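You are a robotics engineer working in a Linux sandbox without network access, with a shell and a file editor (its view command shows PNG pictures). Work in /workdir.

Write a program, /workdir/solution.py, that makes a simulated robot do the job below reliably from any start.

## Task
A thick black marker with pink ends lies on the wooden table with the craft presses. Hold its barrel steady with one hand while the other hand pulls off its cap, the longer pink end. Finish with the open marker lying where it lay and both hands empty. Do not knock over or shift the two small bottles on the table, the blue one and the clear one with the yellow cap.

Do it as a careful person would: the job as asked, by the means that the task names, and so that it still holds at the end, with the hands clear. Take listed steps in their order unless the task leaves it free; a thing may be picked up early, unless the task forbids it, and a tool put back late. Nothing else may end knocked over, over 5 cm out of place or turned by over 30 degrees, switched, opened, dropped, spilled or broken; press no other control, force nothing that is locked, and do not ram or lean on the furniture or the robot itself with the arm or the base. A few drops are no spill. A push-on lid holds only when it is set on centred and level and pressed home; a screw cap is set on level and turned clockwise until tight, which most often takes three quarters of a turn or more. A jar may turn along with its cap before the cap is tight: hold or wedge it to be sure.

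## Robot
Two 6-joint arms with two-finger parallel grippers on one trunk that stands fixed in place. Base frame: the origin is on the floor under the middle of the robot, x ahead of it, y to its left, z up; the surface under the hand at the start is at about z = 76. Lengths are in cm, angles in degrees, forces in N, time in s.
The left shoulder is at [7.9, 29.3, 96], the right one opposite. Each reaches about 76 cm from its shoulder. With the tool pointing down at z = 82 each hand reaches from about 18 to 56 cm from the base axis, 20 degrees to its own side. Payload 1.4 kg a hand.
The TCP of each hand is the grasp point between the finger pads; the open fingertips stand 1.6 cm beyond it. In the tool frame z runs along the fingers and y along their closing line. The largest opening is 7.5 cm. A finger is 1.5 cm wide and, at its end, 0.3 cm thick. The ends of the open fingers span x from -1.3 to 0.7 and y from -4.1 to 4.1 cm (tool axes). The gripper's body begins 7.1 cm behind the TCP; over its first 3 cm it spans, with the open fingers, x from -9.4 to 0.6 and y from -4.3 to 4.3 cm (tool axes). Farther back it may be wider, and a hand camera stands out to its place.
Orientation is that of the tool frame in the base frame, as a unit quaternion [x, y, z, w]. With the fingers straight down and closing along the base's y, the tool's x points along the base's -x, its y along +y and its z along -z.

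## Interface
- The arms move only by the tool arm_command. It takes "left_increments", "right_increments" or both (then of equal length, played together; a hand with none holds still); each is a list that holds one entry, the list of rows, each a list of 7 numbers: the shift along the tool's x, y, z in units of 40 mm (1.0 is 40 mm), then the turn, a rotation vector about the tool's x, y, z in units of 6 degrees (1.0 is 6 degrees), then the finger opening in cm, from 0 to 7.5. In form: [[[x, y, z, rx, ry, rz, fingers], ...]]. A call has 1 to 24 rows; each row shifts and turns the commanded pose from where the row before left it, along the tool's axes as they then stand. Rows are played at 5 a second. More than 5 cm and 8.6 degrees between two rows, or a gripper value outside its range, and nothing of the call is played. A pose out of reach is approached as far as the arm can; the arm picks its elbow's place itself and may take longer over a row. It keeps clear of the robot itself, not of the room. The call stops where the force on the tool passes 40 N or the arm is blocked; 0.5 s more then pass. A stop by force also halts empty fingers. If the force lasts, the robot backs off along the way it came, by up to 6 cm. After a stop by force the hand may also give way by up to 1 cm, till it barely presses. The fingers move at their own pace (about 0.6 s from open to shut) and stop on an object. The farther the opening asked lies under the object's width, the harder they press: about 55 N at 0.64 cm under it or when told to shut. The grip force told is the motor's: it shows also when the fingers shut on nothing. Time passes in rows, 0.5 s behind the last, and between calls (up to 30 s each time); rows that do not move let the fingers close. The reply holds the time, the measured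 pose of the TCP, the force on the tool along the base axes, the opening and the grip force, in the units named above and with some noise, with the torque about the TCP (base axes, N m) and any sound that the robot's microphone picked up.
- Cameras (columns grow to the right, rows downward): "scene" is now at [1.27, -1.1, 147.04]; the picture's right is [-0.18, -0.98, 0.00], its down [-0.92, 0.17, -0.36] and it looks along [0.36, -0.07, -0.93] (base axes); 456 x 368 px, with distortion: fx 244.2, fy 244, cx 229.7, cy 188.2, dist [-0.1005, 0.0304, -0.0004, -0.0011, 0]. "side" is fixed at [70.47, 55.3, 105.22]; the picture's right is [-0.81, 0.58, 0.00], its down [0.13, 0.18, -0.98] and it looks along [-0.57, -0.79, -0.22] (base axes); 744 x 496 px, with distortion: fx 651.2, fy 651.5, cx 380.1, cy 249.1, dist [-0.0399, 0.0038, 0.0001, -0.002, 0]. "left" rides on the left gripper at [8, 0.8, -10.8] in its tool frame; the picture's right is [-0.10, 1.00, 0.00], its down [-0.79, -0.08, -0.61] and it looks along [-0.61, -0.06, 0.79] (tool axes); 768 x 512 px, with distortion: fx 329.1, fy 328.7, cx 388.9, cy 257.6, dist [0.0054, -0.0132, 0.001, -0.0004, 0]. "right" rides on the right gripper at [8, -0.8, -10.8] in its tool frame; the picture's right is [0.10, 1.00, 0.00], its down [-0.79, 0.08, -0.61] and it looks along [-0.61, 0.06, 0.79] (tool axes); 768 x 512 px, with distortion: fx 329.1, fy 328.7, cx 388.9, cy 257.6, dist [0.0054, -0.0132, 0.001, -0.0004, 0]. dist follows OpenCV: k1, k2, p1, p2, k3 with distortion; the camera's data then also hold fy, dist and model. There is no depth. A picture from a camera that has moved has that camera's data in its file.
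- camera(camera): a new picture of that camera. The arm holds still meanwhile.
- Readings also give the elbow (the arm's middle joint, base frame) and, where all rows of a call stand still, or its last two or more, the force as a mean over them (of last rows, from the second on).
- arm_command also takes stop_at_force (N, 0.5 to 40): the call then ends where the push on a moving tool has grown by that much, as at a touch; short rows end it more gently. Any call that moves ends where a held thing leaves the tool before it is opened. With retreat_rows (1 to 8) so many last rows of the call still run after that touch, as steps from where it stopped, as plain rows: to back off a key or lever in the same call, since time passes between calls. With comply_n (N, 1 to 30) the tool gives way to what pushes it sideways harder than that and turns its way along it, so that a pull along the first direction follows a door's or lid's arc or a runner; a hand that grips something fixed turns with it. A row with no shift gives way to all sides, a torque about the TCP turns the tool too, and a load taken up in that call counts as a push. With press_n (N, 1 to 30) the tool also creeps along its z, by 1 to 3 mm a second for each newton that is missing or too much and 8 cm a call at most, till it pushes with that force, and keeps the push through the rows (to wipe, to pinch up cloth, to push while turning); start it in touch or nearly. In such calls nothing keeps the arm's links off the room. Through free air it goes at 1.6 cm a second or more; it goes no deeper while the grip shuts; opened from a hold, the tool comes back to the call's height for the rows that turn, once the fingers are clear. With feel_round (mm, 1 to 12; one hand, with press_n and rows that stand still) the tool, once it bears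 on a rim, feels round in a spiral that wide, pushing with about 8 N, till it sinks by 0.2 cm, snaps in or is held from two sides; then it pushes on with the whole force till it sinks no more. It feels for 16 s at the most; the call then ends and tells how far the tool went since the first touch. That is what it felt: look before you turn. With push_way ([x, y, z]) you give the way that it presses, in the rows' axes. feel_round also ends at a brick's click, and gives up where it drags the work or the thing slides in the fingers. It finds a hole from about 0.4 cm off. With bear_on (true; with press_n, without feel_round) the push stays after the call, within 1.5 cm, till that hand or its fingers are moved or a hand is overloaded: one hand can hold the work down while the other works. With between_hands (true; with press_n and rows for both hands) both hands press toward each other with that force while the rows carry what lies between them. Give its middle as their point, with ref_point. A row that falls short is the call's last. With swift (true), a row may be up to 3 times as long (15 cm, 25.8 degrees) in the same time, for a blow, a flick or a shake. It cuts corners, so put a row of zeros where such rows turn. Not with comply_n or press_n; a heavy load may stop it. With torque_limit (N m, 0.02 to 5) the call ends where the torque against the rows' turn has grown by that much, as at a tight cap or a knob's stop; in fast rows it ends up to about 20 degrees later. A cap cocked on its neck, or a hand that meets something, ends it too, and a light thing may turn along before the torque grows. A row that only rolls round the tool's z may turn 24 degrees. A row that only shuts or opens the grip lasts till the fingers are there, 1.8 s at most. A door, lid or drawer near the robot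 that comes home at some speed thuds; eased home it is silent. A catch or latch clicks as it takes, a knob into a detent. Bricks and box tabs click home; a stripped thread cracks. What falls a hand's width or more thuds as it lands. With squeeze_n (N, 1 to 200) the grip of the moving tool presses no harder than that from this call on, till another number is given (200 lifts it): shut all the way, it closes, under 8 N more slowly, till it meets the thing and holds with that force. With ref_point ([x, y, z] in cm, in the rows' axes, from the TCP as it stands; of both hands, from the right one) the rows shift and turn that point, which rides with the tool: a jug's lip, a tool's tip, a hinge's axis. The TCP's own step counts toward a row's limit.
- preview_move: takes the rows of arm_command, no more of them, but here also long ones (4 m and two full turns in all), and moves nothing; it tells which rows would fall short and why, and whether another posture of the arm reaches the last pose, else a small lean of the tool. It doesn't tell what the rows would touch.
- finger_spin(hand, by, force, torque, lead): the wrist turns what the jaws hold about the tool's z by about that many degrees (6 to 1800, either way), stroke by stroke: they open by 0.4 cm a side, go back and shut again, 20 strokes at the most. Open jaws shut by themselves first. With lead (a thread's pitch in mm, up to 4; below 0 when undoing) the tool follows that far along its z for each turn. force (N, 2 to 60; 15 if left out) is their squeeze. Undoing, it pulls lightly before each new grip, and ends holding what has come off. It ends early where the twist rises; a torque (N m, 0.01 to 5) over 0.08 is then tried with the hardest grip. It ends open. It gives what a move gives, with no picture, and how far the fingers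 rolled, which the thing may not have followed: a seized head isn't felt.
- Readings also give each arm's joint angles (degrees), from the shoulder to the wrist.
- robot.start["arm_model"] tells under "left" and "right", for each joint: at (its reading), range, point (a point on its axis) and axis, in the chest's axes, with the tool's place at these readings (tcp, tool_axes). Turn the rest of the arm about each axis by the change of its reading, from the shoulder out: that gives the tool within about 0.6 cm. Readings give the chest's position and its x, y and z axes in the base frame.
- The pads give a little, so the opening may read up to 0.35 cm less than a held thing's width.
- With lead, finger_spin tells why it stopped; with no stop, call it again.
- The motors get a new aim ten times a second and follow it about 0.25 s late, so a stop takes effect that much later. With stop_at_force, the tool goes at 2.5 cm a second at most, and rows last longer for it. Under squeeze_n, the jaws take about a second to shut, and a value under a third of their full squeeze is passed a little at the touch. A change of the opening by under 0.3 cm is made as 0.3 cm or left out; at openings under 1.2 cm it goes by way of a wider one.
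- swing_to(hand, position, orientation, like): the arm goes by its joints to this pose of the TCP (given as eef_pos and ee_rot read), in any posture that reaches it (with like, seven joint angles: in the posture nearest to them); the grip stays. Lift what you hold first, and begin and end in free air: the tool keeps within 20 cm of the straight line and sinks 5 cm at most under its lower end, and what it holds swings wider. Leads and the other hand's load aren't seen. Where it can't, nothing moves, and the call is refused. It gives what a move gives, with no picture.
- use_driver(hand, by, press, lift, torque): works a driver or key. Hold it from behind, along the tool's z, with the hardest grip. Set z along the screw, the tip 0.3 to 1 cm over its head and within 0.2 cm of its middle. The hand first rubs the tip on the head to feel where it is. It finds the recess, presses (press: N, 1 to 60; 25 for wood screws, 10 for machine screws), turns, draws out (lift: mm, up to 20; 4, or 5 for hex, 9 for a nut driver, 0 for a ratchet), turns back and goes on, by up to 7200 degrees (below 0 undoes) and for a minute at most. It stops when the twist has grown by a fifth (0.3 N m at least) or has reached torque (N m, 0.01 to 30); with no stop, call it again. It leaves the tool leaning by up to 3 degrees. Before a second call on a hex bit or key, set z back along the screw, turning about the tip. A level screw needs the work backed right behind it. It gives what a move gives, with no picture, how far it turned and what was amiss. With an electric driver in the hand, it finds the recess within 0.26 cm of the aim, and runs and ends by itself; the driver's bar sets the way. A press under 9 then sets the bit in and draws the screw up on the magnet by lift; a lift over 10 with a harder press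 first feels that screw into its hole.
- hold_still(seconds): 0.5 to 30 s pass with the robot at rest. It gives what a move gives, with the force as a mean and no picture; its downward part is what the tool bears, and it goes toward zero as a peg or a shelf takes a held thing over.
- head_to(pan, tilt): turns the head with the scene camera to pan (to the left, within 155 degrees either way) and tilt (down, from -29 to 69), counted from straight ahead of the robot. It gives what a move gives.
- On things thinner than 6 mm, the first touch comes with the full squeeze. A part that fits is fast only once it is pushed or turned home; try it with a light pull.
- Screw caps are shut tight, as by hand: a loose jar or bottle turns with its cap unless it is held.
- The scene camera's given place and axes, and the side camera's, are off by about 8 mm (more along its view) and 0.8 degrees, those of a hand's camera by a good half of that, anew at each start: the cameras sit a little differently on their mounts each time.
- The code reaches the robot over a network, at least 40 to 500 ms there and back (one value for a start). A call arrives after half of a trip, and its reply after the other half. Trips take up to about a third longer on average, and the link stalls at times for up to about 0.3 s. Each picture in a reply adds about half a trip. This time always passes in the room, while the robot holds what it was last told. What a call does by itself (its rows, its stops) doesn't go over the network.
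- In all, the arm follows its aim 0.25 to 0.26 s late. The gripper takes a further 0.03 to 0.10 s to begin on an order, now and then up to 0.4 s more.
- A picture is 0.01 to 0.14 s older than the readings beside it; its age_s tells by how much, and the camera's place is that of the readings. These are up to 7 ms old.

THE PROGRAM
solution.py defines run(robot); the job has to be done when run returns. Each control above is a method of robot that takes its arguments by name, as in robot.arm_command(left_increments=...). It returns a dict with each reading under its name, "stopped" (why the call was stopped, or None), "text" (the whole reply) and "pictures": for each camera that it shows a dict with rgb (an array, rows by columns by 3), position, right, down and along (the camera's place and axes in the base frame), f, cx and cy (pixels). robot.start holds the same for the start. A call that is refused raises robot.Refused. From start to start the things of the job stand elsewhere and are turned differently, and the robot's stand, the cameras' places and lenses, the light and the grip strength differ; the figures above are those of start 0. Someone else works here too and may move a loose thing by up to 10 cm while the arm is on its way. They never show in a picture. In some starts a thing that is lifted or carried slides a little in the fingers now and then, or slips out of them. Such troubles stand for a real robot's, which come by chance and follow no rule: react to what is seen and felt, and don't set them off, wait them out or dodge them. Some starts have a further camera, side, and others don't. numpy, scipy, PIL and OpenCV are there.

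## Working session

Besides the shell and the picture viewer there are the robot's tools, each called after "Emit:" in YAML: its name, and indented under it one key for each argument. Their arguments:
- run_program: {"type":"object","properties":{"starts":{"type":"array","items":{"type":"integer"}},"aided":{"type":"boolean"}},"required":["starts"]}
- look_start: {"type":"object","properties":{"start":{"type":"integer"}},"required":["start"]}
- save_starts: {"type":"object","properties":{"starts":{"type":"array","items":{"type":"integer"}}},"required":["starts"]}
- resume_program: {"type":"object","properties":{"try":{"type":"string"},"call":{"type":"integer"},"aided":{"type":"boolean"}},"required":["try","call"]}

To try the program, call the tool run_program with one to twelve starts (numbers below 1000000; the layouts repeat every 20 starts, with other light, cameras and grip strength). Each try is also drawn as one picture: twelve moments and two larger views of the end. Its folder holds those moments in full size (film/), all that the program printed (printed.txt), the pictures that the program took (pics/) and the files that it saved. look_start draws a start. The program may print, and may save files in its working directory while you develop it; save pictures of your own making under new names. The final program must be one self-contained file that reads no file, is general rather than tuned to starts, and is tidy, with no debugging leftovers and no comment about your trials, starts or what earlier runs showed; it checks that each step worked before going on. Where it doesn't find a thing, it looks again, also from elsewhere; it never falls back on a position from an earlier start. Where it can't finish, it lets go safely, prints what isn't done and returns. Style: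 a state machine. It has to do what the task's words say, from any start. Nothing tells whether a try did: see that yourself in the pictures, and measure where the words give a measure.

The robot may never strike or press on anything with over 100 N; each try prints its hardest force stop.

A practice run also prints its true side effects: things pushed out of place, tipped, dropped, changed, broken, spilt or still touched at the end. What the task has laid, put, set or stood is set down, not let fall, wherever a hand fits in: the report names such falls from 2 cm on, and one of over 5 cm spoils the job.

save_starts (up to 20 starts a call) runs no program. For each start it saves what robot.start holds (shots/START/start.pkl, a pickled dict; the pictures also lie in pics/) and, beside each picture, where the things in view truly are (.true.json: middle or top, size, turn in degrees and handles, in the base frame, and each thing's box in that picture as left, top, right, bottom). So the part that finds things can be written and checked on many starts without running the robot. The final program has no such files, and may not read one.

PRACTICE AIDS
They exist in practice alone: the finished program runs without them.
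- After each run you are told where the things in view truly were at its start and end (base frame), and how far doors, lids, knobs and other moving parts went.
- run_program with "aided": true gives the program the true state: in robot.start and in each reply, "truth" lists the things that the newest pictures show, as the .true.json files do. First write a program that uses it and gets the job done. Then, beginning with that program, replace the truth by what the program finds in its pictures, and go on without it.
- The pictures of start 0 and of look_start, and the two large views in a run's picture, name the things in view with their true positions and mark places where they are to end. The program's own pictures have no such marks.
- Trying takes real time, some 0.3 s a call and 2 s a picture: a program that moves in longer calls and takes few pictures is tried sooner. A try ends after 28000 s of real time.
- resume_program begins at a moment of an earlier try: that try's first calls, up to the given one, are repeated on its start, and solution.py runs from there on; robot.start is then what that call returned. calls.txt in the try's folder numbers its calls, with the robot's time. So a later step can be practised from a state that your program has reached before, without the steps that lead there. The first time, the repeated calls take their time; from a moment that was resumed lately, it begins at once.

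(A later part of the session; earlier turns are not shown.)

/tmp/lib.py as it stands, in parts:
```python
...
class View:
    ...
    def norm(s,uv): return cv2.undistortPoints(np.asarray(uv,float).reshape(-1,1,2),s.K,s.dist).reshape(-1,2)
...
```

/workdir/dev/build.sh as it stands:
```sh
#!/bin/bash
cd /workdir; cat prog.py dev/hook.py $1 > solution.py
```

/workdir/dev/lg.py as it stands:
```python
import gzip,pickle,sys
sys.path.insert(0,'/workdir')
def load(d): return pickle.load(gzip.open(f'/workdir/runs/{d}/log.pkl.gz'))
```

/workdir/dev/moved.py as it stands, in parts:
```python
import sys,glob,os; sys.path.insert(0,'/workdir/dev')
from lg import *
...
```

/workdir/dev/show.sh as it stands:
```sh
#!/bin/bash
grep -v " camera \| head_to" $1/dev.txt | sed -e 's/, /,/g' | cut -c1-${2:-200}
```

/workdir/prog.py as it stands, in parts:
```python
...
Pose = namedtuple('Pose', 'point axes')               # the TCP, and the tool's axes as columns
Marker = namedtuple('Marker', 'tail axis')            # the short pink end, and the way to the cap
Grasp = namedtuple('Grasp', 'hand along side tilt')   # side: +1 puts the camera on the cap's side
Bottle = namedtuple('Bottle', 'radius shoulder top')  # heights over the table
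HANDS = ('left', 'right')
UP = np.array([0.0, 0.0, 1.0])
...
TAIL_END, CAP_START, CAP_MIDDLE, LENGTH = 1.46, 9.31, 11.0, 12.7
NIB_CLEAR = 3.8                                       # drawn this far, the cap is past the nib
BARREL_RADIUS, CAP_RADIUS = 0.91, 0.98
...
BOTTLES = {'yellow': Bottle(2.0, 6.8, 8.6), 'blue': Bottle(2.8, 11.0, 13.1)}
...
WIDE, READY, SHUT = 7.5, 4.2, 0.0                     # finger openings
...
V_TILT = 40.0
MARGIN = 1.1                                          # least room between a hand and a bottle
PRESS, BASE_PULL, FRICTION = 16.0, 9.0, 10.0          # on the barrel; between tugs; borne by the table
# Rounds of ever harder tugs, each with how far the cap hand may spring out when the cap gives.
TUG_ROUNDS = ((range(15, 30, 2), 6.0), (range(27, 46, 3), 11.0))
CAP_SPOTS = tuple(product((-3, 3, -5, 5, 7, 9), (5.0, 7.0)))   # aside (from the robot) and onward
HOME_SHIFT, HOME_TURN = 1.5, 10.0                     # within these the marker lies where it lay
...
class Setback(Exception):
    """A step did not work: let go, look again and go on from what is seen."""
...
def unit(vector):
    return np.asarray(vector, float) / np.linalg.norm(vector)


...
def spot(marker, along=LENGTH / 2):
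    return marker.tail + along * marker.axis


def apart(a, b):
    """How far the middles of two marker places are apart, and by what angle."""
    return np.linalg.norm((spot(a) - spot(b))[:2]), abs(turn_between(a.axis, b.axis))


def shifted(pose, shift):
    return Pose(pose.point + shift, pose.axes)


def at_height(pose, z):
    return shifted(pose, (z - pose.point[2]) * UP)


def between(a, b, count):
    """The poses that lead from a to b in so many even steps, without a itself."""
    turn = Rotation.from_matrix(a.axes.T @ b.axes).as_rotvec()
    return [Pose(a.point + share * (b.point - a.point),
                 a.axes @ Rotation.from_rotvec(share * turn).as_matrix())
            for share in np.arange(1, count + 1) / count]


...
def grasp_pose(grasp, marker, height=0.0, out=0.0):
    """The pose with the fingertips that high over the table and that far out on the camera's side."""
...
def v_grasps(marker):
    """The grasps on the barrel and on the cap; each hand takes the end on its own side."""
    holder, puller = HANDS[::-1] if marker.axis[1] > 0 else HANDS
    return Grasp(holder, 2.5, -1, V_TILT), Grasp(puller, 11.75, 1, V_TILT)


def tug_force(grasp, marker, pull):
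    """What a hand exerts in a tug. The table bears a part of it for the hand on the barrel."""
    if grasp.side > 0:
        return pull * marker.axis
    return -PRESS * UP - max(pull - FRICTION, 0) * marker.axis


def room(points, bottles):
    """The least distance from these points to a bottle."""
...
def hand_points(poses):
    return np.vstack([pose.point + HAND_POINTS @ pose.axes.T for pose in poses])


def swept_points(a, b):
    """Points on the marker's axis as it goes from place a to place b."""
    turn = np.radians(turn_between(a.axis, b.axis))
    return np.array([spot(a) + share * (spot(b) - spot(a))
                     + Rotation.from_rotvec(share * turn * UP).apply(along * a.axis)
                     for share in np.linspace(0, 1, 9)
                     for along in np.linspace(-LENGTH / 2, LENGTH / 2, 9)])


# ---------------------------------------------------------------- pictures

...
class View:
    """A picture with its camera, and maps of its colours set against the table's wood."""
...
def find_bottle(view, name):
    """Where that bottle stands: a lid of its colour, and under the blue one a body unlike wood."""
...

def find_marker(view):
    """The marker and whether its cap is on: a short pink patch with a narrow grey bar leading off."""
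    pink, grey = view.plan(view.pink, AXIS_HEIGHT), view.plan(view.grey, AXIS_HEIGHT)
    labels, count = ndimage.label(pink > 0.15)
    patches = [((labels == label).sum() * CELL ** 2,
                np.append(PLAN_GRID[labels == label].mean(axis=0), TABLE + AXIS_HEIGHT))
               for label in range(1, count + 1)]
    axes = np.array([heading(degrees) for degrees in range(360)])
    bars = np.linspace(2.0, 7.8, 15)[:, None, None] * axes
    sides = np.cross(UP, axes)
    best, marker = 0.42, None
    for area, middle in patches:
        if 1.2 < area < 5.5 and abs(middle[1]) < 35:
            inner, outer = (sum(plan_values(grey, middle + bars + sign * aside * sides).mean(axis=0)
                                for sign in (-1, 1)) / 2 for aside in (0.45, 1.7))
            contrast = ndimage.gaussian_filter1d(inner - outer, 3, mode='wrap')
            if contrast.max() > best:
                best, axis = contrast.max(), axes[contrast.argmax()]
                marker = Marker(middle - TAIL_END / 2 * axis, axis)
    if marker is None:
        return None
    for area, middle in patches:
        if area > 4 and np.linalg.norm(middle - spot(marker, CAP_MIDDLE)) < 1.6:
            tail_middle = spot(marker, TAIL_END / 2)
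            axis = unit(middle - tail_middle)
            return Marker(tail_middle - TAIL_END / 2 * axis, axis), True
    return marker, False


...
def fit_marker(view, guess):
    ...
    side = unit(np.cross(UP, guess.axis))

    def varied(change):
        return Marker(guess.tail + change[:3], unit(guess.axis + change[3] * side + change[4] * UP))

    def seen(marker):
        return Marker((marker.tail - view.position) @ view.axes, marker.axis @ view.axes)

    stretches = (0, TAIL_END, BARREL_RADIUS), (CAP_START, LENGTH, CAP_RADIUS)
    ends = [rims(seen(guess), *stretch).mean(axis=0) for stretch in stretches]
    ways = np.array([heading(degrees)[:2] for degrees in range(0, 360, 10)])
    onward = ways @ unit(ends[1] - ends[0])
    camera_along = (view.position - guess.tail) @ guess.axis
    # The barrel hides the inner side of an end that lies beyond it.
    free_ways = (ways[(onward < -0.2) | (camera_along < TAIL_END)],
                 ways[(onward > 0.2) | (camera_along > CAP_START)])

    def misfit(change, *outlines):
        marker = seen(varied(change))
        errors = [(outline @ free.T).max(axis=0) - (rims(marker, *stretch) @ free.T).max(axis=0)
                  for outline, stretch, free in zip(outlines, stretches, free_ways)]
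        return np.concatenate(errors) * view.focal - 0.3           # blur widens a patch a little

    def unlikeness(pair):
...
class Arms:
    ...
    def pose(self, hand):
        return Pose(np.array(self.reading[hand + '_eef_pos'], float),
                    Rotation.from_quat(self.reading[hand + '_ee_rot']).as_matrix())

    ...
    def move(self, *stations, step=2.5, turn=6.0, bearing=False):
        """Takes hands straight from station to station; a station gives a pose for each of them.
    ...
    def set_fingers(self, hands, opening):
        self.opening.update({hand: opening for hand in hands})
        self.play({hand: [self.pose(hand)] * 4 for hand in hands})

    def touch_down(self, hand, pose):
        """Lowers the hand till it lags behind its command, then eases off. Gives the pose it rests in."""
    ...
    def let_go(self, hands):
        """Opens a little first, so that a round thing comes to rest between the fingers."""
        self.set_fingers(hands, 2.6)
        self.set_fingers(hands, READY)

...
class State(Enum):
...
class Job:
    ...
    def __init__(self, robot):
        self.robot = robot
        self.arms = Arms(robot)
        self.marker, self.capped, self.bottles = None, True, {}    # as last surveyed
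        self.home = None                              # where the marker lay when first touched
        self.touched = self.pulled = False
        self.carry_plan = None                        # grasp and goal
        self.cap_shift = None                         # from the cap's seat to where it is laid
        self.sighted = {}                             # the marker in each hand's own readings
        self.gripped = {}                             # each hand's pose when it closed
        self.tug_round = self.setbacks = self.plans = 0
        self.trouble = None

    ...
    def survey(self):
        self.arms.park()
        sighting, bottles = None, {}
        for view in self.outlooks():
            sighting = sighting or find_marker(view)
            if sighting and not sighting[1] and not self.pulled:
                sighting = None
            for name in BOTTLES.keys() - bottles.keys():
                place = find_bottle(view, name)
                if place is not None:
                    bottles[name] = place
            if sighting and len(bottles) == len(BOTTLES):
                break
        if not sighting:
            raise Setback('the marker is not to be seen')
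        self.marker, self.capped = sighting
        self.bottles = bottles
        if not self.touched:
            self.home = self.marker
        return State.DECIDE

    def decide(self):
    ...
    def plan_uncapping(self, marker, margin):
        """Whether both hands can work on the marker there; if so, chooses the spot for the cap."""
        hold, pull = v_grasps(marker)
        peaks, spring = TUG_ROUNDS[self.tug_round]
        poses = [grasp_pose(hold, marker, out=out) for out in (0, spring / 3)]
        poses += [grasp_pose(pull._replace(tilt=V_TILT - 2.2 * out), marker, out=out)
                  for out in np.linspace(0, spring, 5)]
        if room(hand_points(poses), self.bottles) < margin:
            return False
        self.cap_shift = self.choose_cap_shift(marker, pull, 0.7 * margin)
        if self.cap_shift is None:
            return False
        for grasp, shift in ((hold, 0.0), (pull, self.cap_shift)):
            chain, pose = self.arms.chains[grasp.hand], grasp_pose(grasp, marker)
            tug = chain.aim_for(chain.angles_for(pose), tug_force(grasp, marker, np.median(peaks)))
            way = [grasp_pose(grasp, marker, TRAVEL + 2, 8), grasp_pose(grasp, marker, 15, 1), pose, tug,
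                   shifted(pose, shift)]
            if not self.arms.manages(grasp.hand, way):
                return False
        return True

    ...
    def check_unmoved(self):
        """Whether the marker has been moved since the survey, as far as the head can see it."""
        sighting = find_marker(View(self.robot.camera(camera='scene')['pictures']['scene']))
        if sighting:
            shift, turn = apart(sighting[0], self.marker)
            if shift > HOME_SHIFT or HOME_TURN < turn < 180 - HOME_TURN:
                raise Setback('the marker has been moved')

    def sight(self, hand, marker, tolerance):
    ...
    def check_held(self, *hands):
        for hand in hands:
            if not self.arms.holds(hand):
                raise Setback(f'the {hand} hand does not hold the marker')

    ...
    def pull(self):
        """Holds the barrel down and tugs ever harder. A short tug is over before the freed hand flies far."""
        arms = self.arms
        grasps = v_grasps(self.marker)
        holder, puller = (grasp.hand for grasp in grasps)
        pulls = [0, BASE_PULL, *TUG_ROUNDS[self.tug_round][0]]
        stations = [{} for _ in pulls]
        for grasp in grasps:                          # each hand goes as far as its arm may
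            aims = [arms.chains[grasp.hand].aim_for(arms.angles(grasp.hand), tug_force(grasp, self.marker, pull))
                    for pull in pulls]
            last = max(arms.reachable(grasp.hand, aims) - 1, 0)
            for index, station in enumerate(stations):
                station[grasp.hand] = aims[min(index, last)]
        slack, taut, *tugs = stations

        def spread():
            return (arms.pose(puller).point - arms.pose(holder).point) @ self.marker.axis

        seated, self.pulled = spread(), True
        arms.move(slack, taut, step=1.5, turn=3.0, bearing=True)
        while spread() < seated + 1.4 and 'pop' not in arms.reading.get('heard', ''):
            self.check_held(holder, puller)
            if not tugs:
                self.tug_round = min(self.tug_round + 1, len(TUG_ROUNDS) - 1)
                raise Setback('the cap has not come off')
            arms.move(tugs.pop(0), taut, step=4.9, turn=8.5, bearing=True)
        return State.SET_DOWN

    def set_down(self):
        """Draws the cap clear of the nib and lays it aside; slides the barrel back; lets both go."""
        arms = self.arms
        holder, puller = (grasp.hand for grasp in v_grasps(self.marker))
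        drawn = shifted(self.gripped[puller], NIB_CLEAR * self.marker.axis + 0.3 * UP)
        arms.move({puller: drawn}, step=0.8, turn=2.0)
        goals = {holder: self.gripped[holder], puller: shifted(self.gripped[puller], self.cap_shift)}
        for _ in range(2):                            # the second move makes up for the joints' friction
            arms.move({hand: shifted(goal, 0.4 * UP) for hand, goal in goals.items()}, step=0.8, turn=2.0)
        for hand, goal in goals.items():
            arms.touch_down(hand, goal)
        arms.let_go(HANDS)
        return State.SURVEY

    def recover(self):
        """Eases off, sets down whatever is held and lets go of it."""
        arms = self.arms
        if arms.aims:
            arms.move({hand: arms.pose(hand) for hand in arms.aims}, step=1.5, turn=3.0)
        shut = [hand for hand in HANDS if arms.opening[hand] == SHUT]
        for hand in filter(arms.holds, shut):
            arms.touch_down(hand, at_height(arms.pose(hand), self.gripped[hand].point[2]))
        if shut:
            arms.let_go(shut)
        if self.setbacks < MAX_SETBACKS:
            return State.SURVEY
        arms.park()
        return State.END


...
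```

```bash
cd /workdir && python3 - <<'EOF'
s=open('prog.py').read()
def rep(a,b):
    global s
    assert s.count(a)==1,(s.count(a),a)
    s=s.replace(a,b)
rep("""Marker = namedtuple('Marker', 'tail axis')            # the short pink end, and the way to the cap
""","""# The short pink end, the way from there to the cap, and how far the cap sits out of its seat.
Marker = namedtuple('Marker', 'tail axis cap_out', defaults=[0.0])
""")
rep("""# Rounds of ever harder tugs, each with how far the cap hand may spring out when the cap gives.
TUG_ROUNDS = ((range(15, 30, 2), 6.0), (range(27, 46, 3), 11.0))
""","""SHORT_TUGS, LONG_TUGS = range(15, 30, 2), range(29, 39, 3)
SHORT_SPRING, LONG_SPRING = 6.0, 11.0                 # how far the cap hand may fly when the cap gives
""")
rep("Grasp(puller, 11.75, 1, V_TILT)","Grasp(puller, 11.75 + marker.cap_out, 1, V_TILT)")
rep("""    for area, middle in patches:
        if area > 4 and np.linalg.norm(middle - spot(marker, CAP_MIDDLE)) < 1.6:
            tail_middle = spot(marker, TAIL_END / 2)
            axis = unit(middle - tail_middle)
            return Marker(tail_middle - TAIL_END / 2 * axis, axis), True
    return marker, False
""","""    for area, middle in patches:
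        offset = middle - spot(marker, CAP_MIDDLE)
        out = offset @ marker.axis
        if area > 4 and -1.6 < out < NIB_CLEAR - 1 and np.linalg.norm(offset - out * marker.axis) < 1.6:
            tail_middle = spot(marker, TAIL_END / 2)
            axis = unit(middle - tail_middle)
            return Marker(tail_middle - TAIL_END / 2 * axis, axis, out if out > 0.5 else 0.0), True
    return marker, False
""")
rep("""        return Marker(guess.tail + change[:3], unit(guess.axis + change[3] * side + change[4] * UP))
""","""        return guess._replace(tail=guess.tail + change[:3],
                              axis=unit(guess.axis + change[3] * side + change[4] * UP))
""")
rep("""    stretches = (0, TAIL_END, BARREL_RADIUS), (CAP_START, LENGTH, CAP_RADIUS)
""","""    stretches = (0, TAIL_END, BARREL_RADIUS), (CAP_START + guess.cap_out, LENGTH + guess.cap_out, CAP_RADIUS)
""")
rep("(camera_along > CAP_START)","(camera_along > CAP_START + guess.cap_out)")
rep("""        self.tug_round = self.setbacks = self.plans = 0
""","""        self.spring = SHORT_SPRING                    # the room that the tugs must have
        self.setbacks = self.plans = 0
""")
rep("""        hold, pull = v_grasps(marker)
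        peaks, spring = TUG_ROUNDS[self.tug_round]
        poses = [grasp_pose(hold, marker, out=out) for out in (0, spring / 3)]
        poses += [grasp_pose(pull._replace(tilt=V_TILT - 2.2 * out), marker, out=out)
                  for out in np.linspace(0, spring, 5)]
        if room(hand_points(poses), self.bottles) < margin:
            return False
""","""        hold, pull = v_grasps(marker)
        if room(tugging_points(marker, self.spring), self.bottles) < margin:
            return False
""")
rep("tug_force(grasp, marker, np.median(peaks))","tug_force(grasp, marker, np.median(SHORT_TUGS))")
rep('''def swept_points(a, b):''','''def tugging_points(marker, spring):
    """Points on both hands as they hold the marker, and as they spring apart when the cap gives."""
    hold, pull = v_grasps(marker)
    return hand_points([grasp_pose(hold, marker, out=out) for out in (0, spring / 3)]
                       + [grasp_pose(pull._replace(tilt=V_TILT - 2.2 * out), marker, out=out)
                          for out in np.linspace(0, spring, 5)])


def swept_points(a, b):''')
rep("""        pulls = [0, BASE_PULL, *TUG_ROUNDS[self.tug_round][0]]
""","""        roomy = room(tugging_points(self.marker, LONG_SPRING), self.bottles) >= MARGIN
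        pulls = [0, BASE_PULL, *SHORT_TUGS, *(LONG_TUGS if roomy else ())]
""")
rep("""        slack, taut, *tugs = stations

        def spread():
            return (arms.pose(puller).point - arms.pose(holder).point) @ self.marker.axis

        seated, self.pulled = spread(), True
        arms.move(slack, taut, step=1.5, turn=3.0, bearing=True)
        while spread() < seated + 1.4 and 'pop' not in arms.reading.get('heard', ''):
            self.check_held(holder, puller)
            if not tugs:
                self.tug_round = min(self.tug_round + 1, len(TUG_ROUNDS) - 1)
                raise Setback('the cap has not come off')
            arms.move(tugs.pop(0), taut, step=4.9, turn=8.5, bearing=True)
        return State.SET_DOWN
""","""        slack, taut, *peaks = stations
        tugs = [[peak] * (1 if index < len(SHORT_TUGS) else 3) for index, peak in enumerate(peaks)]

        def spread():
            return (arms.pose(puller).point - arms.pose(holder).point) @ self.marker.axis

        seated, self.pulled = spread(), True
        arms.move(slack, taut, step=1.5, turn=3.0, bearing=True)
        while spread() < seated + 1.4 and 'pop' not in arms.reading.get('heard', ''):
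            self.check_held(holder, puller)
            if not tugs:
                self.spring = LONG_SPRING
                raise Setback('the cap has not come off')
            arms.move(*tugs.pop(0), taut, step=4.9, turn=8.5, bearing=True)
        self.check_held(holder, puller)
        return State.SET_DOWN
""")
rep("""        arms.move({puller: drawn}, step=0.8, turn=2.0)
""","""        arms.move({puller: drawn}, step=0.8, turn=2.0)
        self.check_held(holder, puller)
""")
rep("""        if arms.aims:
            arms.move({hand: arms.pose(hand) for hand in arms.aims}, step=1.5, turn=3.0)
        shut = [hand for hand in HANDS if arms.opening[hand] == SHUT]
        for hand in filter(arms.holds, shut):
            arms.touch_down(hand, at_height(arms.pose(hand), self.gripped[hand].point[2]))
        if shut:
            arms.let_go(shut)
""","""        shut = [hand for hand in HANDS if arms.opening[hand] == SHUT]
        try:
            if arms.aims:
                arms.move({hand: arms.pose(hand) for hand in arms.aims}, step=1.5, turn=3.0)
            for hand in filter(arms.holds, shut):
                arms.touch_down(hand, at_height(arms.pose(hand), self.gripped[hand].point[2]))
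        finally:
            if shut:
                arms.let_go(shut)
""")
open('prog.py','w').write(s)
EOF
cat > dev/u7.py <<'EOF'
import sys,glob,os; sys.path.insert(0,'/workdir'); sys.path.insert(0,'/workdir/dev')
import prog
from prog import *
from lg import *
np.set_printoptions(precision=1,suppress=True,linewidth=200)
src=open('/workdir/prog.py').read().replace('out if out > 0.5 else 0.0','out'); G={}; exec(src,G)
for d in sorted(sum([glob.glob('/workdir/runs/'+p) for p in sys.argv[1:]],[])):
    if not os.path.exists(d+'/log.pkl.gz'): continue
    L=load(os.path.basename(d)); out=[]; ref=None
    for i,(n,kw,r) in enumerate(L):
        if n=='camera' and kw['camera']=='scene':
            v=View(r['pictures']['scene']); m=G['find_marker'](v); b={k:find_bottle(v,k) for k in BOTTLES}
            surv=L[i-1][0]=='head_to'
            if surv: ref=b; out.append('S%s'%('%.2f'%m[0].cap_out if m and m[1] else '-'))
            else: out.append('h[%s]'%' '.join('-' if b[k] is None or ref[k] is None else '%.1f'%np.linalg.norm(b[k]-ref[k]) for k in b))
    print(os.path.basename(d),*out)
EOF
python3 dev/u7.py '01[1-6]*'
```

```text
011_start21 S0.06 S0.03 S- S-
011_start24 S0.64 S-
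011_start26 S0.31 S-
011_start32 S0.18 S0.23 S- S-
011_start33 S0.29 S-
011_start35 S0.30 S0.29 S-
012_start42 S0.17 S-
012_start47 S-0.01 S-
012_start49 S0.13 S-
012_start50 S0.16 S-
012_start51 S0.16 S-
012_start54 S0.44 S-
012_start56 S0.15 S-
012_start57 S-0.09 S-
012_start58 S-0.06 S-
012_start59 S0.28 S-
013_start60 S0.34 S0.30 S0.33 S- S-
013_start61 S0.15 S0.11 S0.15 S- S-
013_start63 S-0.08 S-0.12 S-
013_start66 S0.42 S0.38 S0.42 S- S-
013_start70 S-0.02 S-0.05 S- S- S2.56
013_start72 S0.31 S0.33 S-
015_start72 S0.27 h[0.0 0.3] h[0.0 0.3] S0.32 h[0.2 0.7] S- h[- 0.0] h[- 0.0] S-
015_start81 S0.11 h[0.0 0.0] h[0.0 0.0] S0.09 h[- -] S- h[0.0 0.2] h[0.0 -] S-
015_start84 S0.23 h[- 0.3] S-
016_start42 S0.18 h[- 0.0] S-
016_start81 S0.10 h[0.0 0.0] h[0.0 0.0] S0.18 h[- -] S- h[0.0 0.0] h[0.0 -] S-
```

```bash
cd /workdir && python3 - <<'EOF'
s=open('prog.py').read()
def rep(a,b):
    global s
    assert s.count(a)==1,(s.count(a),a)
    s=s.replace(a,b)
rep("axis, out if out > 0.5 else 0.0), True","axis, out), True")
rep('''"""The marker and whether its cap is on: a short pink patch with a narrow grey bar leading off."""''',
'''"""The marker and whether the cap covers its nib: a short pink patch with a grey bar leading off."""''')
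rep("""        self.marker, self.capped = sighting
        self.bottles = bottles
""","""        marker, self.capped = sighting
        if not self.pulled:
            self.seat = marker.cap_out
        self.marker = marker._replace(cap_out=max(marker.cap_out - self.seat, 0.0))
        self.bottles = bottles
""")
rep("""        self.home = None                              # where the marker lay when first touched
""","""        self.home = None                              # where the marker lay when first touched
        self.seat = 0.0                               # how far out the cap seems to sit while it is shut
""")
rep('''        """Whether the marker has been moved since the survey, as far as the head can see it."""
        sighting = find_marker(View(self.robot.camera(camera='scene')['pictures']['scene']))
        if sighting:
            shift, turn = apart(sighting[0], self.marker)
            if shift > HOME_SHIFT or HOME_TURN < turn < 180 - HOME_TURN:
                raise Setback('the marker has been moved')
''','''        """Makes sure that nothing has been moved since the survey, as far as the head can see."""
        view = View(self.robot.camera(camera='scene')['pictures']['scene'])
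        sighting = find_marker(view)
        if sighting:
            shift, turn = apart(sighting[0], self.marker)
            if shift > HOME_SHIFT or HOME_TURN < turn < 180 - HOME_TURN:
                raise Setback('the marker has been moved')
        for name, surveyed in self.bottles.items():
            place = find_bottle(view, name)
            if place is not None and np.linalg.norm(place - surveyed) > 2:
                raise Setback(f'the {name} bottle has been moved')
''')
open('prog.py','w').write(s)
EOF
cat > dev/tw_weak.py <<'EOF'

# the short tugs are too weak
SHORT_TUGS_=SHORT_TUGS
def _tweak(job,rec):
    pull=job.pull
    def g():
        global SHORT_TUGS
        SHORT_TUGS=range(10,12)
        try: return pull()
        finally: SHORT_TUGS=SHORT_TUGS_
    job.pull=g
EOF
dev/build.sh dev/tw_weak.py
```

```text
(no output)
```

Emit:
run_program:
  starts: [81,42,72]
  aided: true

```text
start 81: the program ran to its end; ended at 129 s after 95 calls; force stops 0; side effects: none; picture: runs/017_start81/film.png
truly, at the start (base frame, cm): art marker middle [33.0, 1.1, 77.0], turned 180.0 degrees; ink refill bottle middle [36.2, -21.5, 82.4], turned 93.0 degrees; sample bottle middle [39.0, 20.0, 80.1], turned 180.0 degrees; lid middle [36.2, -21.5, 88.3], turned 93.0 degrees; lid middle [39.0, 20.0, 83.8], turned 180.0 degrees; marker cap middle [33.0, 6.2, 77.0], turned 180.0 degrees; carded strawberry bag middle [55.0, -19.5, 76.2], turned -91.0 degrees; cat postcard middle [55.0, -5.0, 76.0], turned 179.0 degrees; carded bear bag middle [55.0, -32.0, 76.2], turned -92.0 degrees; mushroom postcard middle [55.0, 7.5, 76.0], turned -180.0 degrees; gift tag middle [52.0, 21.0, 76.0], turned -94.0 degrees; stamp card middle [52.0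, 33.0, 76.0], turned -89.0 degrees; heart badge middle [50.5, -46.5, 76.3], turned 161.0 degrees; gift tag middle [63.0, 21.0, 76.0], turned -85.0 degrees; fish badge middle [59.0, -46.5, 76.3], turned 155.0 degrees
truly, at the end (base frame, cm): art marker middle [32.9, 1.2, 76.9], turned -180.0 degrees; ink refill bottle middle [36.2, -21.5, 82.4], turned 93.0 degrees; sample bottle middle [39.0, 20.0, 80.1], turned 180.0 degrees; red ink pad middle [51.0, 48.0, 76.7], turned -90.0 degrees; heart badge middle [50.5, -46.5, 76.3], turned 161.0 degrees; mushroom badge middle [50.5, -55.0, 76.3], turned 151.0 degrees; lid middle [36.2, -21.5, 88.3], turned 93.0 degrees; lid middle [39.0, 20.0, 83.8], turned 180.0 degrees; stamp card middle [52.0, 33.0, 76.0], turned -89.0 degrees; finished work tray middle [35.0, -77.0, 77.7], turned -90.0 degrees; fish badge middle [59.0, -46.5, 76.3], turned 155.0 degrees; cat badge middle [59.0, -55.0, 76.3], turned -166.0 degrees; pencil middle [58.0, 59.0, 76.3], turned 178.0 degrees; thank you stamp middle [62.0, 48.0, 79.7], turned -90.0 degrees; pencil middle [58.0, 62.6, 76.3], turned -178.0 degrees; carded bear bag middle [55.0, -32.0, 76.2], turned -92.0 degrees
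Done: the cap is off and the open marker lies where it lay.

start 42: the program ran to its end; ended at 188 s after 129 calls; force stops 0; side effects: none; picture: runs/017_start42/film.png
truly, at the start (base frame, cm): art marker middle [33.0, 1.1, 77.0], turned 180.0 degrees; ink refill bottle middle [36.4, -26.4, 82.4], turned 101.0 degrees; sample bottle middle [39.0, 20.0, 80.1], turned 180.0 degrees; lid middle [39.0, 20.0, 83.8], turned 180.0 degrees; lid middle [36.4, -26.4, 88.3], turned 101.0 degrees; marker cap middle [33.0, 6.2, 77.0], turned 180.0 degrees; gift tag middle [52.0, 21.0, 76.0], turned -94.0 degrees; mushroom postcard middle [55.0, 7.5, 76.0], turned -180.0 degrees; carded strawberry bag middle [55.0, -19.5, 76.2], turned -91.0 degrees; cat postcard middle [55.0, -5.0, 76.0], turned 179.0 degrees; stamp card middle [52.0, 33.0, 76.0], turned -89.0 degrees; carded bear bag middle [55.0, -32.0, 76.2], turned -92.0 degrees; gift tag middle [63.0, 21.0, 76.0], turned -85.0 degrees; stamp card middle [63.0, 33.0, 76.0], turned -93.0 degrees; heart badge middle [50.5, -46.5, 76.3], turned 161.0 degrees; red ink pad middle [51.0, 48.0, 76.7], turned -90.0 degrees
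truly, at the end (base frame, cm): art marker middle [33.1, 0.7, 76.9], turned -179.0 degrees; ink refill bottle middle [36.4, -26.4, 82.4], turned 101.0 degrees; sample bottle middle [39.0, 20.0, 80.1], turned 180.0 degrees; lid middle [36.4, -26.4, 88.3], turned 101.0 degrees; heart badge middle [50.5, -46.5, 76.3], turned 161.0 degrees; mushroom badge middle [50.5, -55.0, 76.3], turned 151.0 degrees; red ink pad middle [51.0, 48.0, 76.7], turned -90.0 degrees; cloud sticker pack middle [31.0, 76.6, 76.9], turned -90.0 degrees; finished work tray middle [35.0, -77.0, 77.7], turned -90.0 degrees; lid middle [39.0, 20.0, 83.8], turned 180.0 degrees; fish badge middle [59.0, -46.5, 76.3], turned 155.0 degrees; stamp card middle [52.0, 33.0, 76.0], turned -89.0 degrees; cat badge middle [59.0, -55.0, 76.3], turned -166.0 degrees; pencil middle [58.0, 59.0, 76.3], turned 178.0 degrees; carded bear bag middle [55.0, -32.0, 76.2], turned -92.0 degrees; thank you stamp middle [62.0, 48.0, 79.7], turned -90.0 degrees
PULL: the cap has not come off
Done: the cap is off and the open marker lies where it lay.

start 72: the program ran to its end; ended at 125 s after 95 calls; force stops 0; side effects: none; picture: runs/017_start72/film.png
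truly, at the start (base frame, cm): art marker middle [33.0, 6.1, 77.0], turned 180.0 degrees; ink refill bottle middle [36.7, -19.1, 82.4], turned 137.0 degrees; sample bottle middle [39.0, 25.0, 80.1], turned 180.0 degrees; lid middle [39.0, 25.0, 83.8], turned 180.0 degrees; lid middle [36.7, -19.1, 88.3], turned 137.0 degrees; marker cap middle [33.0, 11.2, 77.0], turned 180.0 degrees; gift tag middle [52.0, 26.0, 76.0], turned -94.0 degrees; mushroom postcard middle [55.0, 12.5, 76.0], turned -180.0 degrees; stamp card middle [52.0, 38.0, 76.0], turned -89.0 degrees; cat postcard middle [55.0, 0.0, 76.0], turned 179.0 degrees; carded strawberry bag middle [55.0, -14.5, 76.2], turned -91.0 degrees; gift tag middle [63.0, 26.0, 76.0], turned -85.0 degrees; stamp card middle [63.0, 38.0, 76.0], turned -93.0 degrees; carded bear bag middle [55.0, -27.0, 76.2], turned -92.0 degrees; red ink pad middle [51.0, 53.0, 76.7], turned -90.0 degrees
truly, at the end (base frame, cm): art marker middle [33.3, 6.3, 76.9], turned -179.0 degrees; ink refill bottle middle [36.7, -19.1, 82.4], turned 137.0 degrees; sample bottle middle [39.0, 25.0, 80.1], turned 180.0 degrees; mushroom badge middle [50.5, -50.0, 76.3], turned 151.0 degrees; red ink pad middle [51.0, 53.0, 76.7], turned -90.0 degrees; lid middle [39.0, 25.0, 83.8], turned 180.0 degrees; heart badge middle [50.5, -41.5, 76.3], turned 161.0 degrees; finished work tray middle [35.0, -72.0, 77.7], turned -90.0 degrees; stamp card middle [52.0, 38.0, 76.0], turned -89.0 degrees; lid middle [36.7, -19.1, 88.3], turned 137.0 degrees; cat badge middle [59.0, -50.0, 76.3], turned -166.0 degrees; fish badge middle [59.0, -41.5, 76.3], turned 155.0 degrees; thank you stamp middle [62.0, 53.0, 79.7], turned -90.0 degrees; pencil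 middle [58.0, 64.0, 76.3], turned 178.0 degrees; plain kraft notebook middle [57.0, -67.0, 76.6], turned -88.0 degrees; gift tag middle [52.0, 26.0, 76.0], turned -94.0 degrees
Done: the cap is off and the open marker lies where it lay.
```

```bash
cd /workdir && for s in 81 42 72; do echo == $s; dev/show.sh runs/017_start$s 210 | sed -n '/^PULL/,/^SURVEY/p' | grep -v preview | head -$([ $s = 42 ] && echo 40 || echo 9); done; grep -A1 -h "^DECIDE\|State\." runs/017_start42/dev.txt | grep State
```

```text
== 81
PULL
  57 t68.8 n9 L[27.34,8.1,77.99] F[0.3,-5.3,2.0] g1.93 R[28.46,-1.88,76.74] F[-0.2,-1.4,17.5] g1.78  art [27.7,2.1,77.0]/180/90 cap[27.7,7.2,77.0]/180/89
  58 t69.8 n2 L[27.34,8.12,77.99] F[0.2,-5.0,2.9] g1.93 R[28.46,-1.85,76.73] F[0.4,-1.7,16.3] g1.78  art [27.7,2.1,77.0]/180/90 cap[27.7,7.2,77.0]/180/89
  59 t70.9 n2 L[27.33,8.15,77.98] F[-1.9,-3.8,2.1] g1.93 R[28.52,-1.91,76.72] F[-0.6,-0.9,17.1] g1.78  art [27.7,2.1,77.0]/180/90 cap[27.7,7.3,77.0]/180/89
  60 t73.5 n10 L[27.28,10.6,77.95] F[-0.1,6.2,17.4] g1.85 R[28.42,-2.22,76.75] F[-3.6,-6.7,21.4] g1.76  heard: pop art [27.6,1.7,76.9]/180/90 cap[27.7,10.2,77.0]/-176/90
SET_DOWN
  61 t75.3 n6 L[27.54,11.39,78.16] F[2.4,-1.7,-2.0] g1.85 r[28.41,-2.21,76.75] F[-3.4,-6.3,20.3] g1.76  art [27.6,1.7,76.9]/180/90 cap[27.7,10.7,77.2]/-178/95
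  62 t77.9 n10 L[24.23,12.92,78.23] F[2.3,-1.1,-1.7] g1.85 R[28.53,-1.97,76.92] F[-0.9,-1.5,-0.6] g1.76  art [27.6,1.7,76.9]/180/90 cap[24.4,12.3,77.2]/-178/95
  63 t78.7 n1 L[24.35,12.79,78.4] F[2.5,-1.2,-1.6] g1.85 R[28.49,-1.98,76.97] F[-1.1,-0.9,-1.4] g1.76  art [27.6,1.7,77.0]/-180/90 cap[24.6,12.2,77.4]/-178/96
== 42
PULL
  31 t37.0 n10 L[32.74,7.53,77.73] F[2.8,-7.4,1.5] g2.0 R[32.31,-2.82,77.47] F[0.4,-0.6,15.4] g1.86  art [32.9,1.1,77.0]/179/90 cap[32.9,6.3,77.0]/180/90
  32 t38.2 n2 L[32.7,7.55,77.72] F[1.0,-5.0,1.8] g2.0 R[32.31,-2.8,77.47] F[1.1,0.1,13.6] g1.86  art [32.9,1.2,77.0]/179/90 cap[32.9,6.3,77.0]/180/90
  33 t39.3 n2 L[32.69,7.54,77.73] F[1.1,-4.3,2.1] g2.0 R[32.31,-2.8,77.46] F[1.0,0.4,13.7] g1.86  art [32.9,1.2,77.0]/180/90 cap[32.9,6.3,77.0]/180/89
  !! Setback('the cap has not come off')
RECOVER
  34 t41.2 n6 L[32.69,7.31,77.87] F[-5.4,1.7,2.5] g2.0 R[32.51,-2.51,77.75] F[0.4,0.5,0.5] g1.86  art [32.9,1.2,77.0]/180/90 cap[32.9,6.3,77.0]/180/89
  35 t42.6 n3 L[32.69,7.26,77.81] F[-4.0,3.6,12.2] g2.0 r[32.53,-2.52,77.75] F[0.8,-0.4,0.2] g1.86  art [32.9,1.2,77.0]/180/90 cap[32.9,6.3,77.0]/180/90
  36 t43.9 n3 L[32.69,7.3,77.87] F[-2.3,0.5,4.0] g2.0 r[32.53,-2.53,77.75] F[1.2,1.3,0.4] g1.86  art [32.9,1.2,77.0]/180/90 cap[32.9,6.3,77.0]/180/90
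  37 t45.2 n3 l[32.7,7.31,77.86] F[-2.4,1.2,3.2] g2.0 R[32.52,-2.51,77.71] F[-3.5,-3.4,9.8] g1.86  art [32.9,1.2,77.0]/180/90 cap[32.9,6.3,77.0]/180/90
  38 t46.5 n3 l[32.7,7.31,77.87] F[-3.6,0.6,2.6] g2.0 R[32.51,-2.48,77.77] F[-0.3,-1.3,0.7] g1.86  art [32.9,1.2,77.0]/180/90 cap[32.9,6.3,77.0]/180/90
  39 t48.1 n3 L[32.88,7.29,77.9] F[-1.5,0.5,2.0] g2.6 R[32.69,-2.48,77.77] F[1.1,0.1,0.7] g2.56  art [33.1,1.2,77.0]/180/90 cap[33.1,6.3,77.0]/180/90
  40 t49.6 n3 L[33.03,7.23,77.93] F[-1.2,1.0,2.2] g4.2 R[33.0,-2.48,77.85] F[0.7,-1.6,1.3] g4.14  art [33.1,1.2,77.0]/180/90 cap[33.1,6.3,77.0]/180/90
SURVEY
PULL
  91 t123.6 n10 L[28.69,7.32,77.73] F[3.4,-5.4,3.7] g1.9 R[28.41,-2.74,77.51] F[-0.1,-0.9,16.4] g1.76  art [28.9,1.0,77.0]/-180/90 cap[28.9,6.2,77.0]/-180/89
  92 t124.7 n2 L[28.7,7.33,77.72] F[-0.5,-3.7,5.3] g1.9 R[28.41,-2.74,77.51] F[-0.7,-0.8,17.0] g1.76  art [28.9,1.0,77.0]/-180/90 cap[28.9,6.2,77.0]/-180/90
  93 t125.8 n2 L[28.68,7.35,77.71] F[-0.3,-5.4,4.4] g1.9 R[28.39,-2.73,77.51] F[1.3,-0.7,14.9] g1.76  art [28.9,1.0,77.0]/-180/90 cap[28.9,6.2,77.0]/-180/89
  94 t128.2 n8 L[28.88,9.12,77.72] F[-0.9,3.1,13.8] g1.86 R[28.35,-3.25,77.45] F[-1.9,-1.4,19.6] g1.74  heard: pop art [28.9,0.5,76.9]/179/90 cap[29.3,8.3,77.0]/-176/90
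SET_DOWN
  95 t130.2 n6 L[29.41,10.26,77.9] F[2.7,-2.6,-1.7] g1.86 r[28.33,-3.21,77.46] F[-1.2,-3.7,19.7] g1.74  art [28.9,0.5,76.9]/179/90 cap[29.6,9.3,77.1]/178/94
  96 t133.2 n11 L[25.58,12.36,78.28] F[3.9,-1.7,-4.2] g1.84 R[28.81,-2.75,77.97] F[1.0,-0.2,0.2] g1.74  art [29.2,0.8,77.2]/179/90 cap[25.9,11.5,77.5]/179/93
  97 t134.1 n1 L[25.6,12.15,78.28] F[-1.9,1.5,2.0] g1.84 R[28.86,-2.72,78.01] F[1.0,0.6,-2.2] g1.74  art [29.2,0.8,77.2]/179/90 cap[25.9,11.4,77.5]/179/93
  98 t135.6 n4 l[25.61,12.15,78.29] F[-2.1,2.5,2.4] g1.84 R[29.11,-2.45,77.71] F[-2.5,-2.9,7.8] g1.74  art [29.5,1.0,77.0]/180/89 cap[25.9,11.3,77.5]/179/93
  99 t137.0 n3 l[25.61,12.14,78.29] F[-1.4,1.6,2.1] g1.84 R[29.14,-2.48,77.78] F[0.3,0.1,-0.6] g1.72  art [29.5,1.1,77.0]/180/89 cap[26.0,11.3,77.5]/179/93
  100 t138.5 n4 L[25.8,11.92,77.74] F[-7.8,10.6,23.9] g1.84 r[29.14,-2.48,77.78] F[-0.2,-0.6,-1.5] g1.72  art [29.5,1.1,77.0]/180/89 cap[26.1,11.2,77.1]/-179/91
  101 t140.0 n3 L[25.82,11.9,77.81] F[-2.9,3.4,4.0] g1.82 r[29.14,-2.47,77.78] F[-0.5,0.2,-0.8] g1.72  art [29.5,1.1,77.0]/180/89 cap[26.2,11.1,77.1]/-180/91
  102 t141.9 n3 L[25.91,11.93,77.84] F[0.7,0.3,0.5] g2.62 R[29.18,-2.46,77.8] F[0.2,0.4,-0.6] g2.64  art [29.6,1.0,76.9]/179/90 cap[25.9,11.1,77.0]/-180/89
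  103 t143.5 n3 L[25.99,11.88,77.85] F[0.5,-0.5,-0.5] g4.22 R[29.28,-2.41,77.86] F[1.1,0.2,-0.2] g4.22  art [29.6,1.0,76.9]/179/90 cap[25.8,11.0,77.0]/-180/88
SURVEY
== 72
PULL
  55 t66.2 n10 L[30.22,12.72,77.57] F[-0.8,-4.0,2.8] g1.98 R[30.26,3.57,77.62] F[-0.8,0.2,16.8] g1.82  art [29.9,6.6,77.0]/-180/90 cap[29.9,11.8,77.0]/-180/90
  56 t67.2 n2 L[30.24,12.71,77.58] F[0.5,-4.2,4.6] g1.98 R[30.26,3.58,77.62] F[-0.8,0.0,17.0] g1.82  art [29.9,6.6,77.0]/-180/90 cap[29.9,11.8,77.0]/-180/90
  57 t68.2 n2 L[30.19,12.75,77.58] F[0.2,-6.6,2.8] g1.98 R[30.22,3.61,77.61] F[-2.2,-1.0,15.2] g1.82  art [29.9,6.6,77.0]/-180/90 cap[29.9,11.8,77.0]/-180/90
  58 t70.8 n10 L[30.34,15.06,77.64] F[-1.4,4.0,14.8] g1.94 R[30.23,3.03,77.59] F[-0.7,-0.5,18.9] g1.81  heard: pop art [30.0,6.0,76.9]/179/90 cap[30.1,14.4,77.0]/-175/90
SET_DOWN
  59 t72.5 n6 L[30.42,16.17,77.76] F[0.6,-2.0,-1.0] g1.94 r[30.23,3.0,77.59] F[-0.4,-0.7,19.2] g1.81  art [30.0,6.0,76.9]/179/90 cap[30.0,15.3,77.2]/179/95
  60 t75.5 n12 L[27.19,17.4,77.83] F[3.7,-1.7,-1.6] g1.94 R[30.5,3.48,78.02] F[-2.5,-2.5,0.4] g1.81  art [30.0,6.2,77.1]/-180/90 cap[26.8,16.5,77.3]/179/96
  61 t76.3 n1 L[27.25,17.39,78.12] F[2.8,-1.6,-2.8] g1.94 R[30.48,3.82,78.14] F[-4.1,-2.9,2.6] g1.81  art [29.9,6.6,77.3]/-179/89 cap[26.8,16.5,77.6]/179/96
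   State.REACH None [-3.01  4.99  0.  ]
   State.CARRY (Grasp(hand='right', along=5.0, side=-1, tilt=15.0), array([30.  , -0.35, 76.95])) [-3.  5.  0.]
   State.REACH (Grasp(hand='right', along=5.0, side=-1, tilt=15.0), array([30.  , -0.35, 76.95])) [-2.99  5.01  0.  ]
   State.CARRY (Grasp(hand='right', along=5.0, side=-1, tilt=15.0), array([33.63, -0.18, 76.95])) [-2.99  5.01  0.  ]
   State.END (Grasp(hand='right', along=5.0, side=-1, tilt=15.0), array([33.63, -0.18, 76.95])) [-2.99  5.01  0.  ]
```

```bash
cd /workdir && cat > dev/tw_lose.py <<'EOF'

# the cap is lost right after the pop; in a carry the marker is lost half way
def _tweak(job,rec):
    sd=job.set_down; done=[]; mv=job.arms.move
    def g():
        if 'sd' not in done:
            done.append('sd'); raise Setback('EMULATED loss')
        return sd()
    job.set_down=g
    def move(*st,**k):
        if k.get('turn')==4.0 and 'c' not in done:
            done.append('c'); h=list(st[0])[0]; a=job.arms
            mid=between(st[0][h],st[1][h],2)[0]; mv(st[0],{h:mid},**k)
            a.set_fingers([h],5.0); mv({h:shifted(mid,3*UP)}); a.set_fingers([h],SHUT)
            return mv({h:shifted(st[1][h],2*UP)},**k)
        return mv(*st,**k)
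    job.arms.move=move
EOF
dev/build.sh dev/tw_lose.py
```

```text
(no output)
```

Emit:
run_program:
  starts: [57,54,72]
  aided: true

```text
start 57: the program ran to its end; ended at 332 s after 186 calls; force stops 0; side effects: none; picture: runs/018_start57/film.png
truly, at the start (base frame, cm): art marker middle [33.0, 1.1, 77.0], turned 180.0 degrees; ink refill bottle middle [44.3, -24.2, 82.4], turned 3.0 degrees; sample bottle middle [39.0, 20.0, 80.1], turned 180.0 degrees; lid middle [44.3, -24.2, 88.3], turned 3.0 degrees; lid middle [39.0, 20.0, 83.8], turned 180.0 degrees; marker cap middle [33.0, 6.2, 77.0], turned 180.0 degrees; carded strawberry bag middle [55.0, -19.5, 76.2], turned -91.0 degrees; cat postcard middle [55.0, -5.0, 76.0], turned 179.0 degrees; carded bear bag middle [55.0, -32.0, 76.2], turned -92.0 degrees; heart badge middle [50.5, -46.5, 76.3], turned 161.0 degrees; mushroom postcard middle [55.0, 7.5, 76.0], turned -180.0 degrees; gift tag middle [52.0, 21.0, 76.0], turned -94.0 degrees; fish badge middle [59.0, -46.5, 76.3], turned 155.0 degrees; stamp card middle [52.0, 33.0, 76.0], turned -89.0 degrees; mushroom badge middle [50.5, -55.0, 76.3], turned 151.0 degrees
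truly, at the end (base frame, cm): art marker middle [32.6, 0.7, 76.9], turned -178.0 degrees; ink refill bottle middle [44.3, -24.2, 82.4], turned 3.0 degrees; sample bottle middle [39.0, 20.0, 80.1], turned 180.0 degrees; red ink pad middle [51.0, 48.0, 76.7], turned -90.0 degrees; heart badge middle [50.5, -46.5, 76.3], turned 161.0 degrees; mushroom badge middle [50.5, -55.0, 76.3], turned 151.0 degrees; lid middle [44.3, -24.2, 88.3], turned 3.0 degrees; lid middle [39.0, 20.0, 83.8], turned 180.0 degrees; stamp card middle [52.0, 33.0, 76.0], turned -89.0 degrees; finished work tray middle [35.0, -77.0, 77.7], turned -90.0 degrees; fish badge middle [59.0, -46.5, 76.3], turned 155.0 degrees; cat badge middle [59.0, -55.0, 76.3], turned -166.0 degrees; pencil middle [58.0, 59.0, 76.3], turned 178.0 degrees; thank you stamp middle [62.0, 48.0, 79.7], turned -90.0 degrees; pencil middle [58.0, 62.6, 76.3], turned -178.0 degrees; carded bear bag middle [55.0, -32.0, 76.2], turned -92.0 degrees
SET_DOWN: EMULATED loss
CARRY: the right hand does not hold the marker
Done: the cap is off and the open marker lies where it lay.

start 54: the program ran to its end; ended at 86 s after 51 calls; force stops 0; side effects: none; picture: runs/018_start54/film.png
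truly, at the start (base frame, cm): art marker middle [33.0, 1.1, 77.0], turned 180.0 degrees; ink refill bottle middle [36.9, -39.2, 82.4], turned 74.0 degrees; sample bottle middle [39.0, 20.0, 80.1], turned 180.0 degrees; lid middle [39.0, 20.0, 83.8], turned 180.0 degrees; marker cap middle [33.0, 6.2, 77.0], turned 180.0 degrees; lid middle [36.9, -39.2, 88.3], turned 74.0 degrees; gift tag middle [52.0, 21.0, 76.0], turned -94.0 degrees; carded strawberry bag middle [55.0, -19.5, 76.2], turned -91.0 degrees; mushroom postcard middle [55.0, 7.5, 76.0], turned -180.0 degrees; stamp card middle [52.0, 33.0, 76.0], turned -89.0 degrees; cat postcard middle [55.0, -5.0, 76.0], turned 179.0 degrees; carded bear bag middle [55.0, -32.0, 76.2], turned -92.0 degrees; gift tag middle [63.0, 21.0, 76.0], turned -85.0 degrees; stamp card middle [63.0, 33.0, 76.0], turned -93.0 degrees; heart badge middle [50.5, -46.5, 76.3], turned 161.0 degrees; red ink pad middle [51.0, 48.0, 76.7], turned -90.0 degrees
truly, at the end (base frame, cm): art marker middle [33.2, 0.2, 76.9], turned 178.0 degrees; ink refill bottle middle [36.9, -39.2, 82.4], turned 74.0 degrees; sample bottle middle [39.0, 20.0, 80.1], turned 180.0 degrees; lid middle [36.9, -39.2, 88.3], turned 74.0 degrees; heart badge middle [50.5, -46.5, 76.3], turned 161.0 degrees; red ink pad middle [51.0, 48.0, 76.7], turned -90.0 degrees; mushroom badge middle [50.5, -55.0, 76.3], turned 151.0 degrees; lid middle [39.0, 20.0, 83.8], turned 180.0 degrees; stamp card middle [52.0, 33.0, 76.0], turned -89.0 degrees; fish badge middle [59.0, -46.5, 76.3], turned 155.0 degrees; cloud sticker pack middle [31.0, 76.6, 76.9], turned -90.0 degrees; cat badge middle [59.0, -55.0, 76.3], turned -166.0 degrees; finished work tray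 middle [35.0, -77.0, 77.7], turned -90.0 degrees; pencil middle [58.0, 59.0, 76.3], turned 178.0 degrees; carded bear bag middle [55.0, -32.0, 76.2], turned -92.0 degrees; thank you stamp middle [62.0, 48.0, 79.7], turned -90.0 degrees
SET_DOWN: EMULATED loss
Done: the cap is off and the open marker lies where it lay.

start 72: the program ran to its end; ended at 204 s after 159 calls; force stops 0; side effects: none; picture: runs/018_start72/film.png
truly, at the start (base frame, cm): art marker middle [33.0, 6.1, 77.0], turned 180.0 degrees; ink refill bottle middle [36.7, -19.1, 82.4], turned 137.0 degrees; sample bottle middle [39.0, 25.0, 80.1], turned 180.0 degrees; lid middle [39.0, 25.0, 83.8], turned 180.0 degrees; lid middle [36.7, -19.1, 88.3], turned 137.0 degrees; marker cap middle [33.0, 11.2, 77.0], turned 180.0 degrees; gift tag middle [52.0, 26.0, 76.0], turned -94.0 degrees; mushroom postcard middle [55.0, 12.5, 76.0], turned -180.0 degrees; stamp card middle [52.0, 38.0, 76.0], turned -89.0 degrees; cat postcard middle [55.0, 0.0, 76.0], turned 179.0 degrees; carded strawberry bag middle [55.0, -14.5, 76.2], turned -91.0 degrees; gift tag middle [63.0, 26.0, 76.0], turned -85.0 degrees; stamp card middle [63.0, 38.0, 76.0], turned -93.0 degrees; carded bear bag middle [55.0, -27.0, 76.2], turned -92.0 degrees; red ink pad middle [51.0, 53.0, 76.7], turned -90.0 degrees
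truly, at the end (base frame, cm): art marker middle [33.2, 6.4, 76.9], turned 179.0 degrees; ink refill bottle middle [36.7, -19.1, 82.4], turned 137.0 degrees; sample bottle middle [39.0, 25.0, 80.1], turned 180.0 degrees; mushroom badge middle [50.5, -50.0, 76.3], turned 151.0 degrees; red ink pad middle [51.0, 53.0, 76.7], turned -90.0 degrees; lid middle [39.0, 25.0, 83.8], turned 180.0 degrees; heart badge middle [50.5, -41.5, 76.3], turned 161.0 degrees; finished work tray middle [35.0, -72.0, 77.7], turned -90.0 degrees; stamp card middle [52.0, 38.0, 76.0], turned -89.0 degrees; lid middle [36.7, -19.1, 88.3], turned 137.0 degrees; cat badge middle [59.0, -50.0, 76.3], turned -166.0 degrees; fish badge middle [59.0, -41.5, 76.3], turned 155.0 degrees; thank you stamp middle [62.0, 53.0, 79.7], turned -90.0 degrees; pencil middle [58.0, 64.0, 76.3], turned 178.0 degrees; plain kraft notebook middle [57.0, -67.0, 76.6], turned -88.0 degrees; gift tag middle [52.0, 26.0, 76.0], turned -94.0 degrees
CARRY: the right hand does not hold the marker
SET_DOWN: EMULATED loss
Done: the cap is off and the open marker lies where it lay.
```

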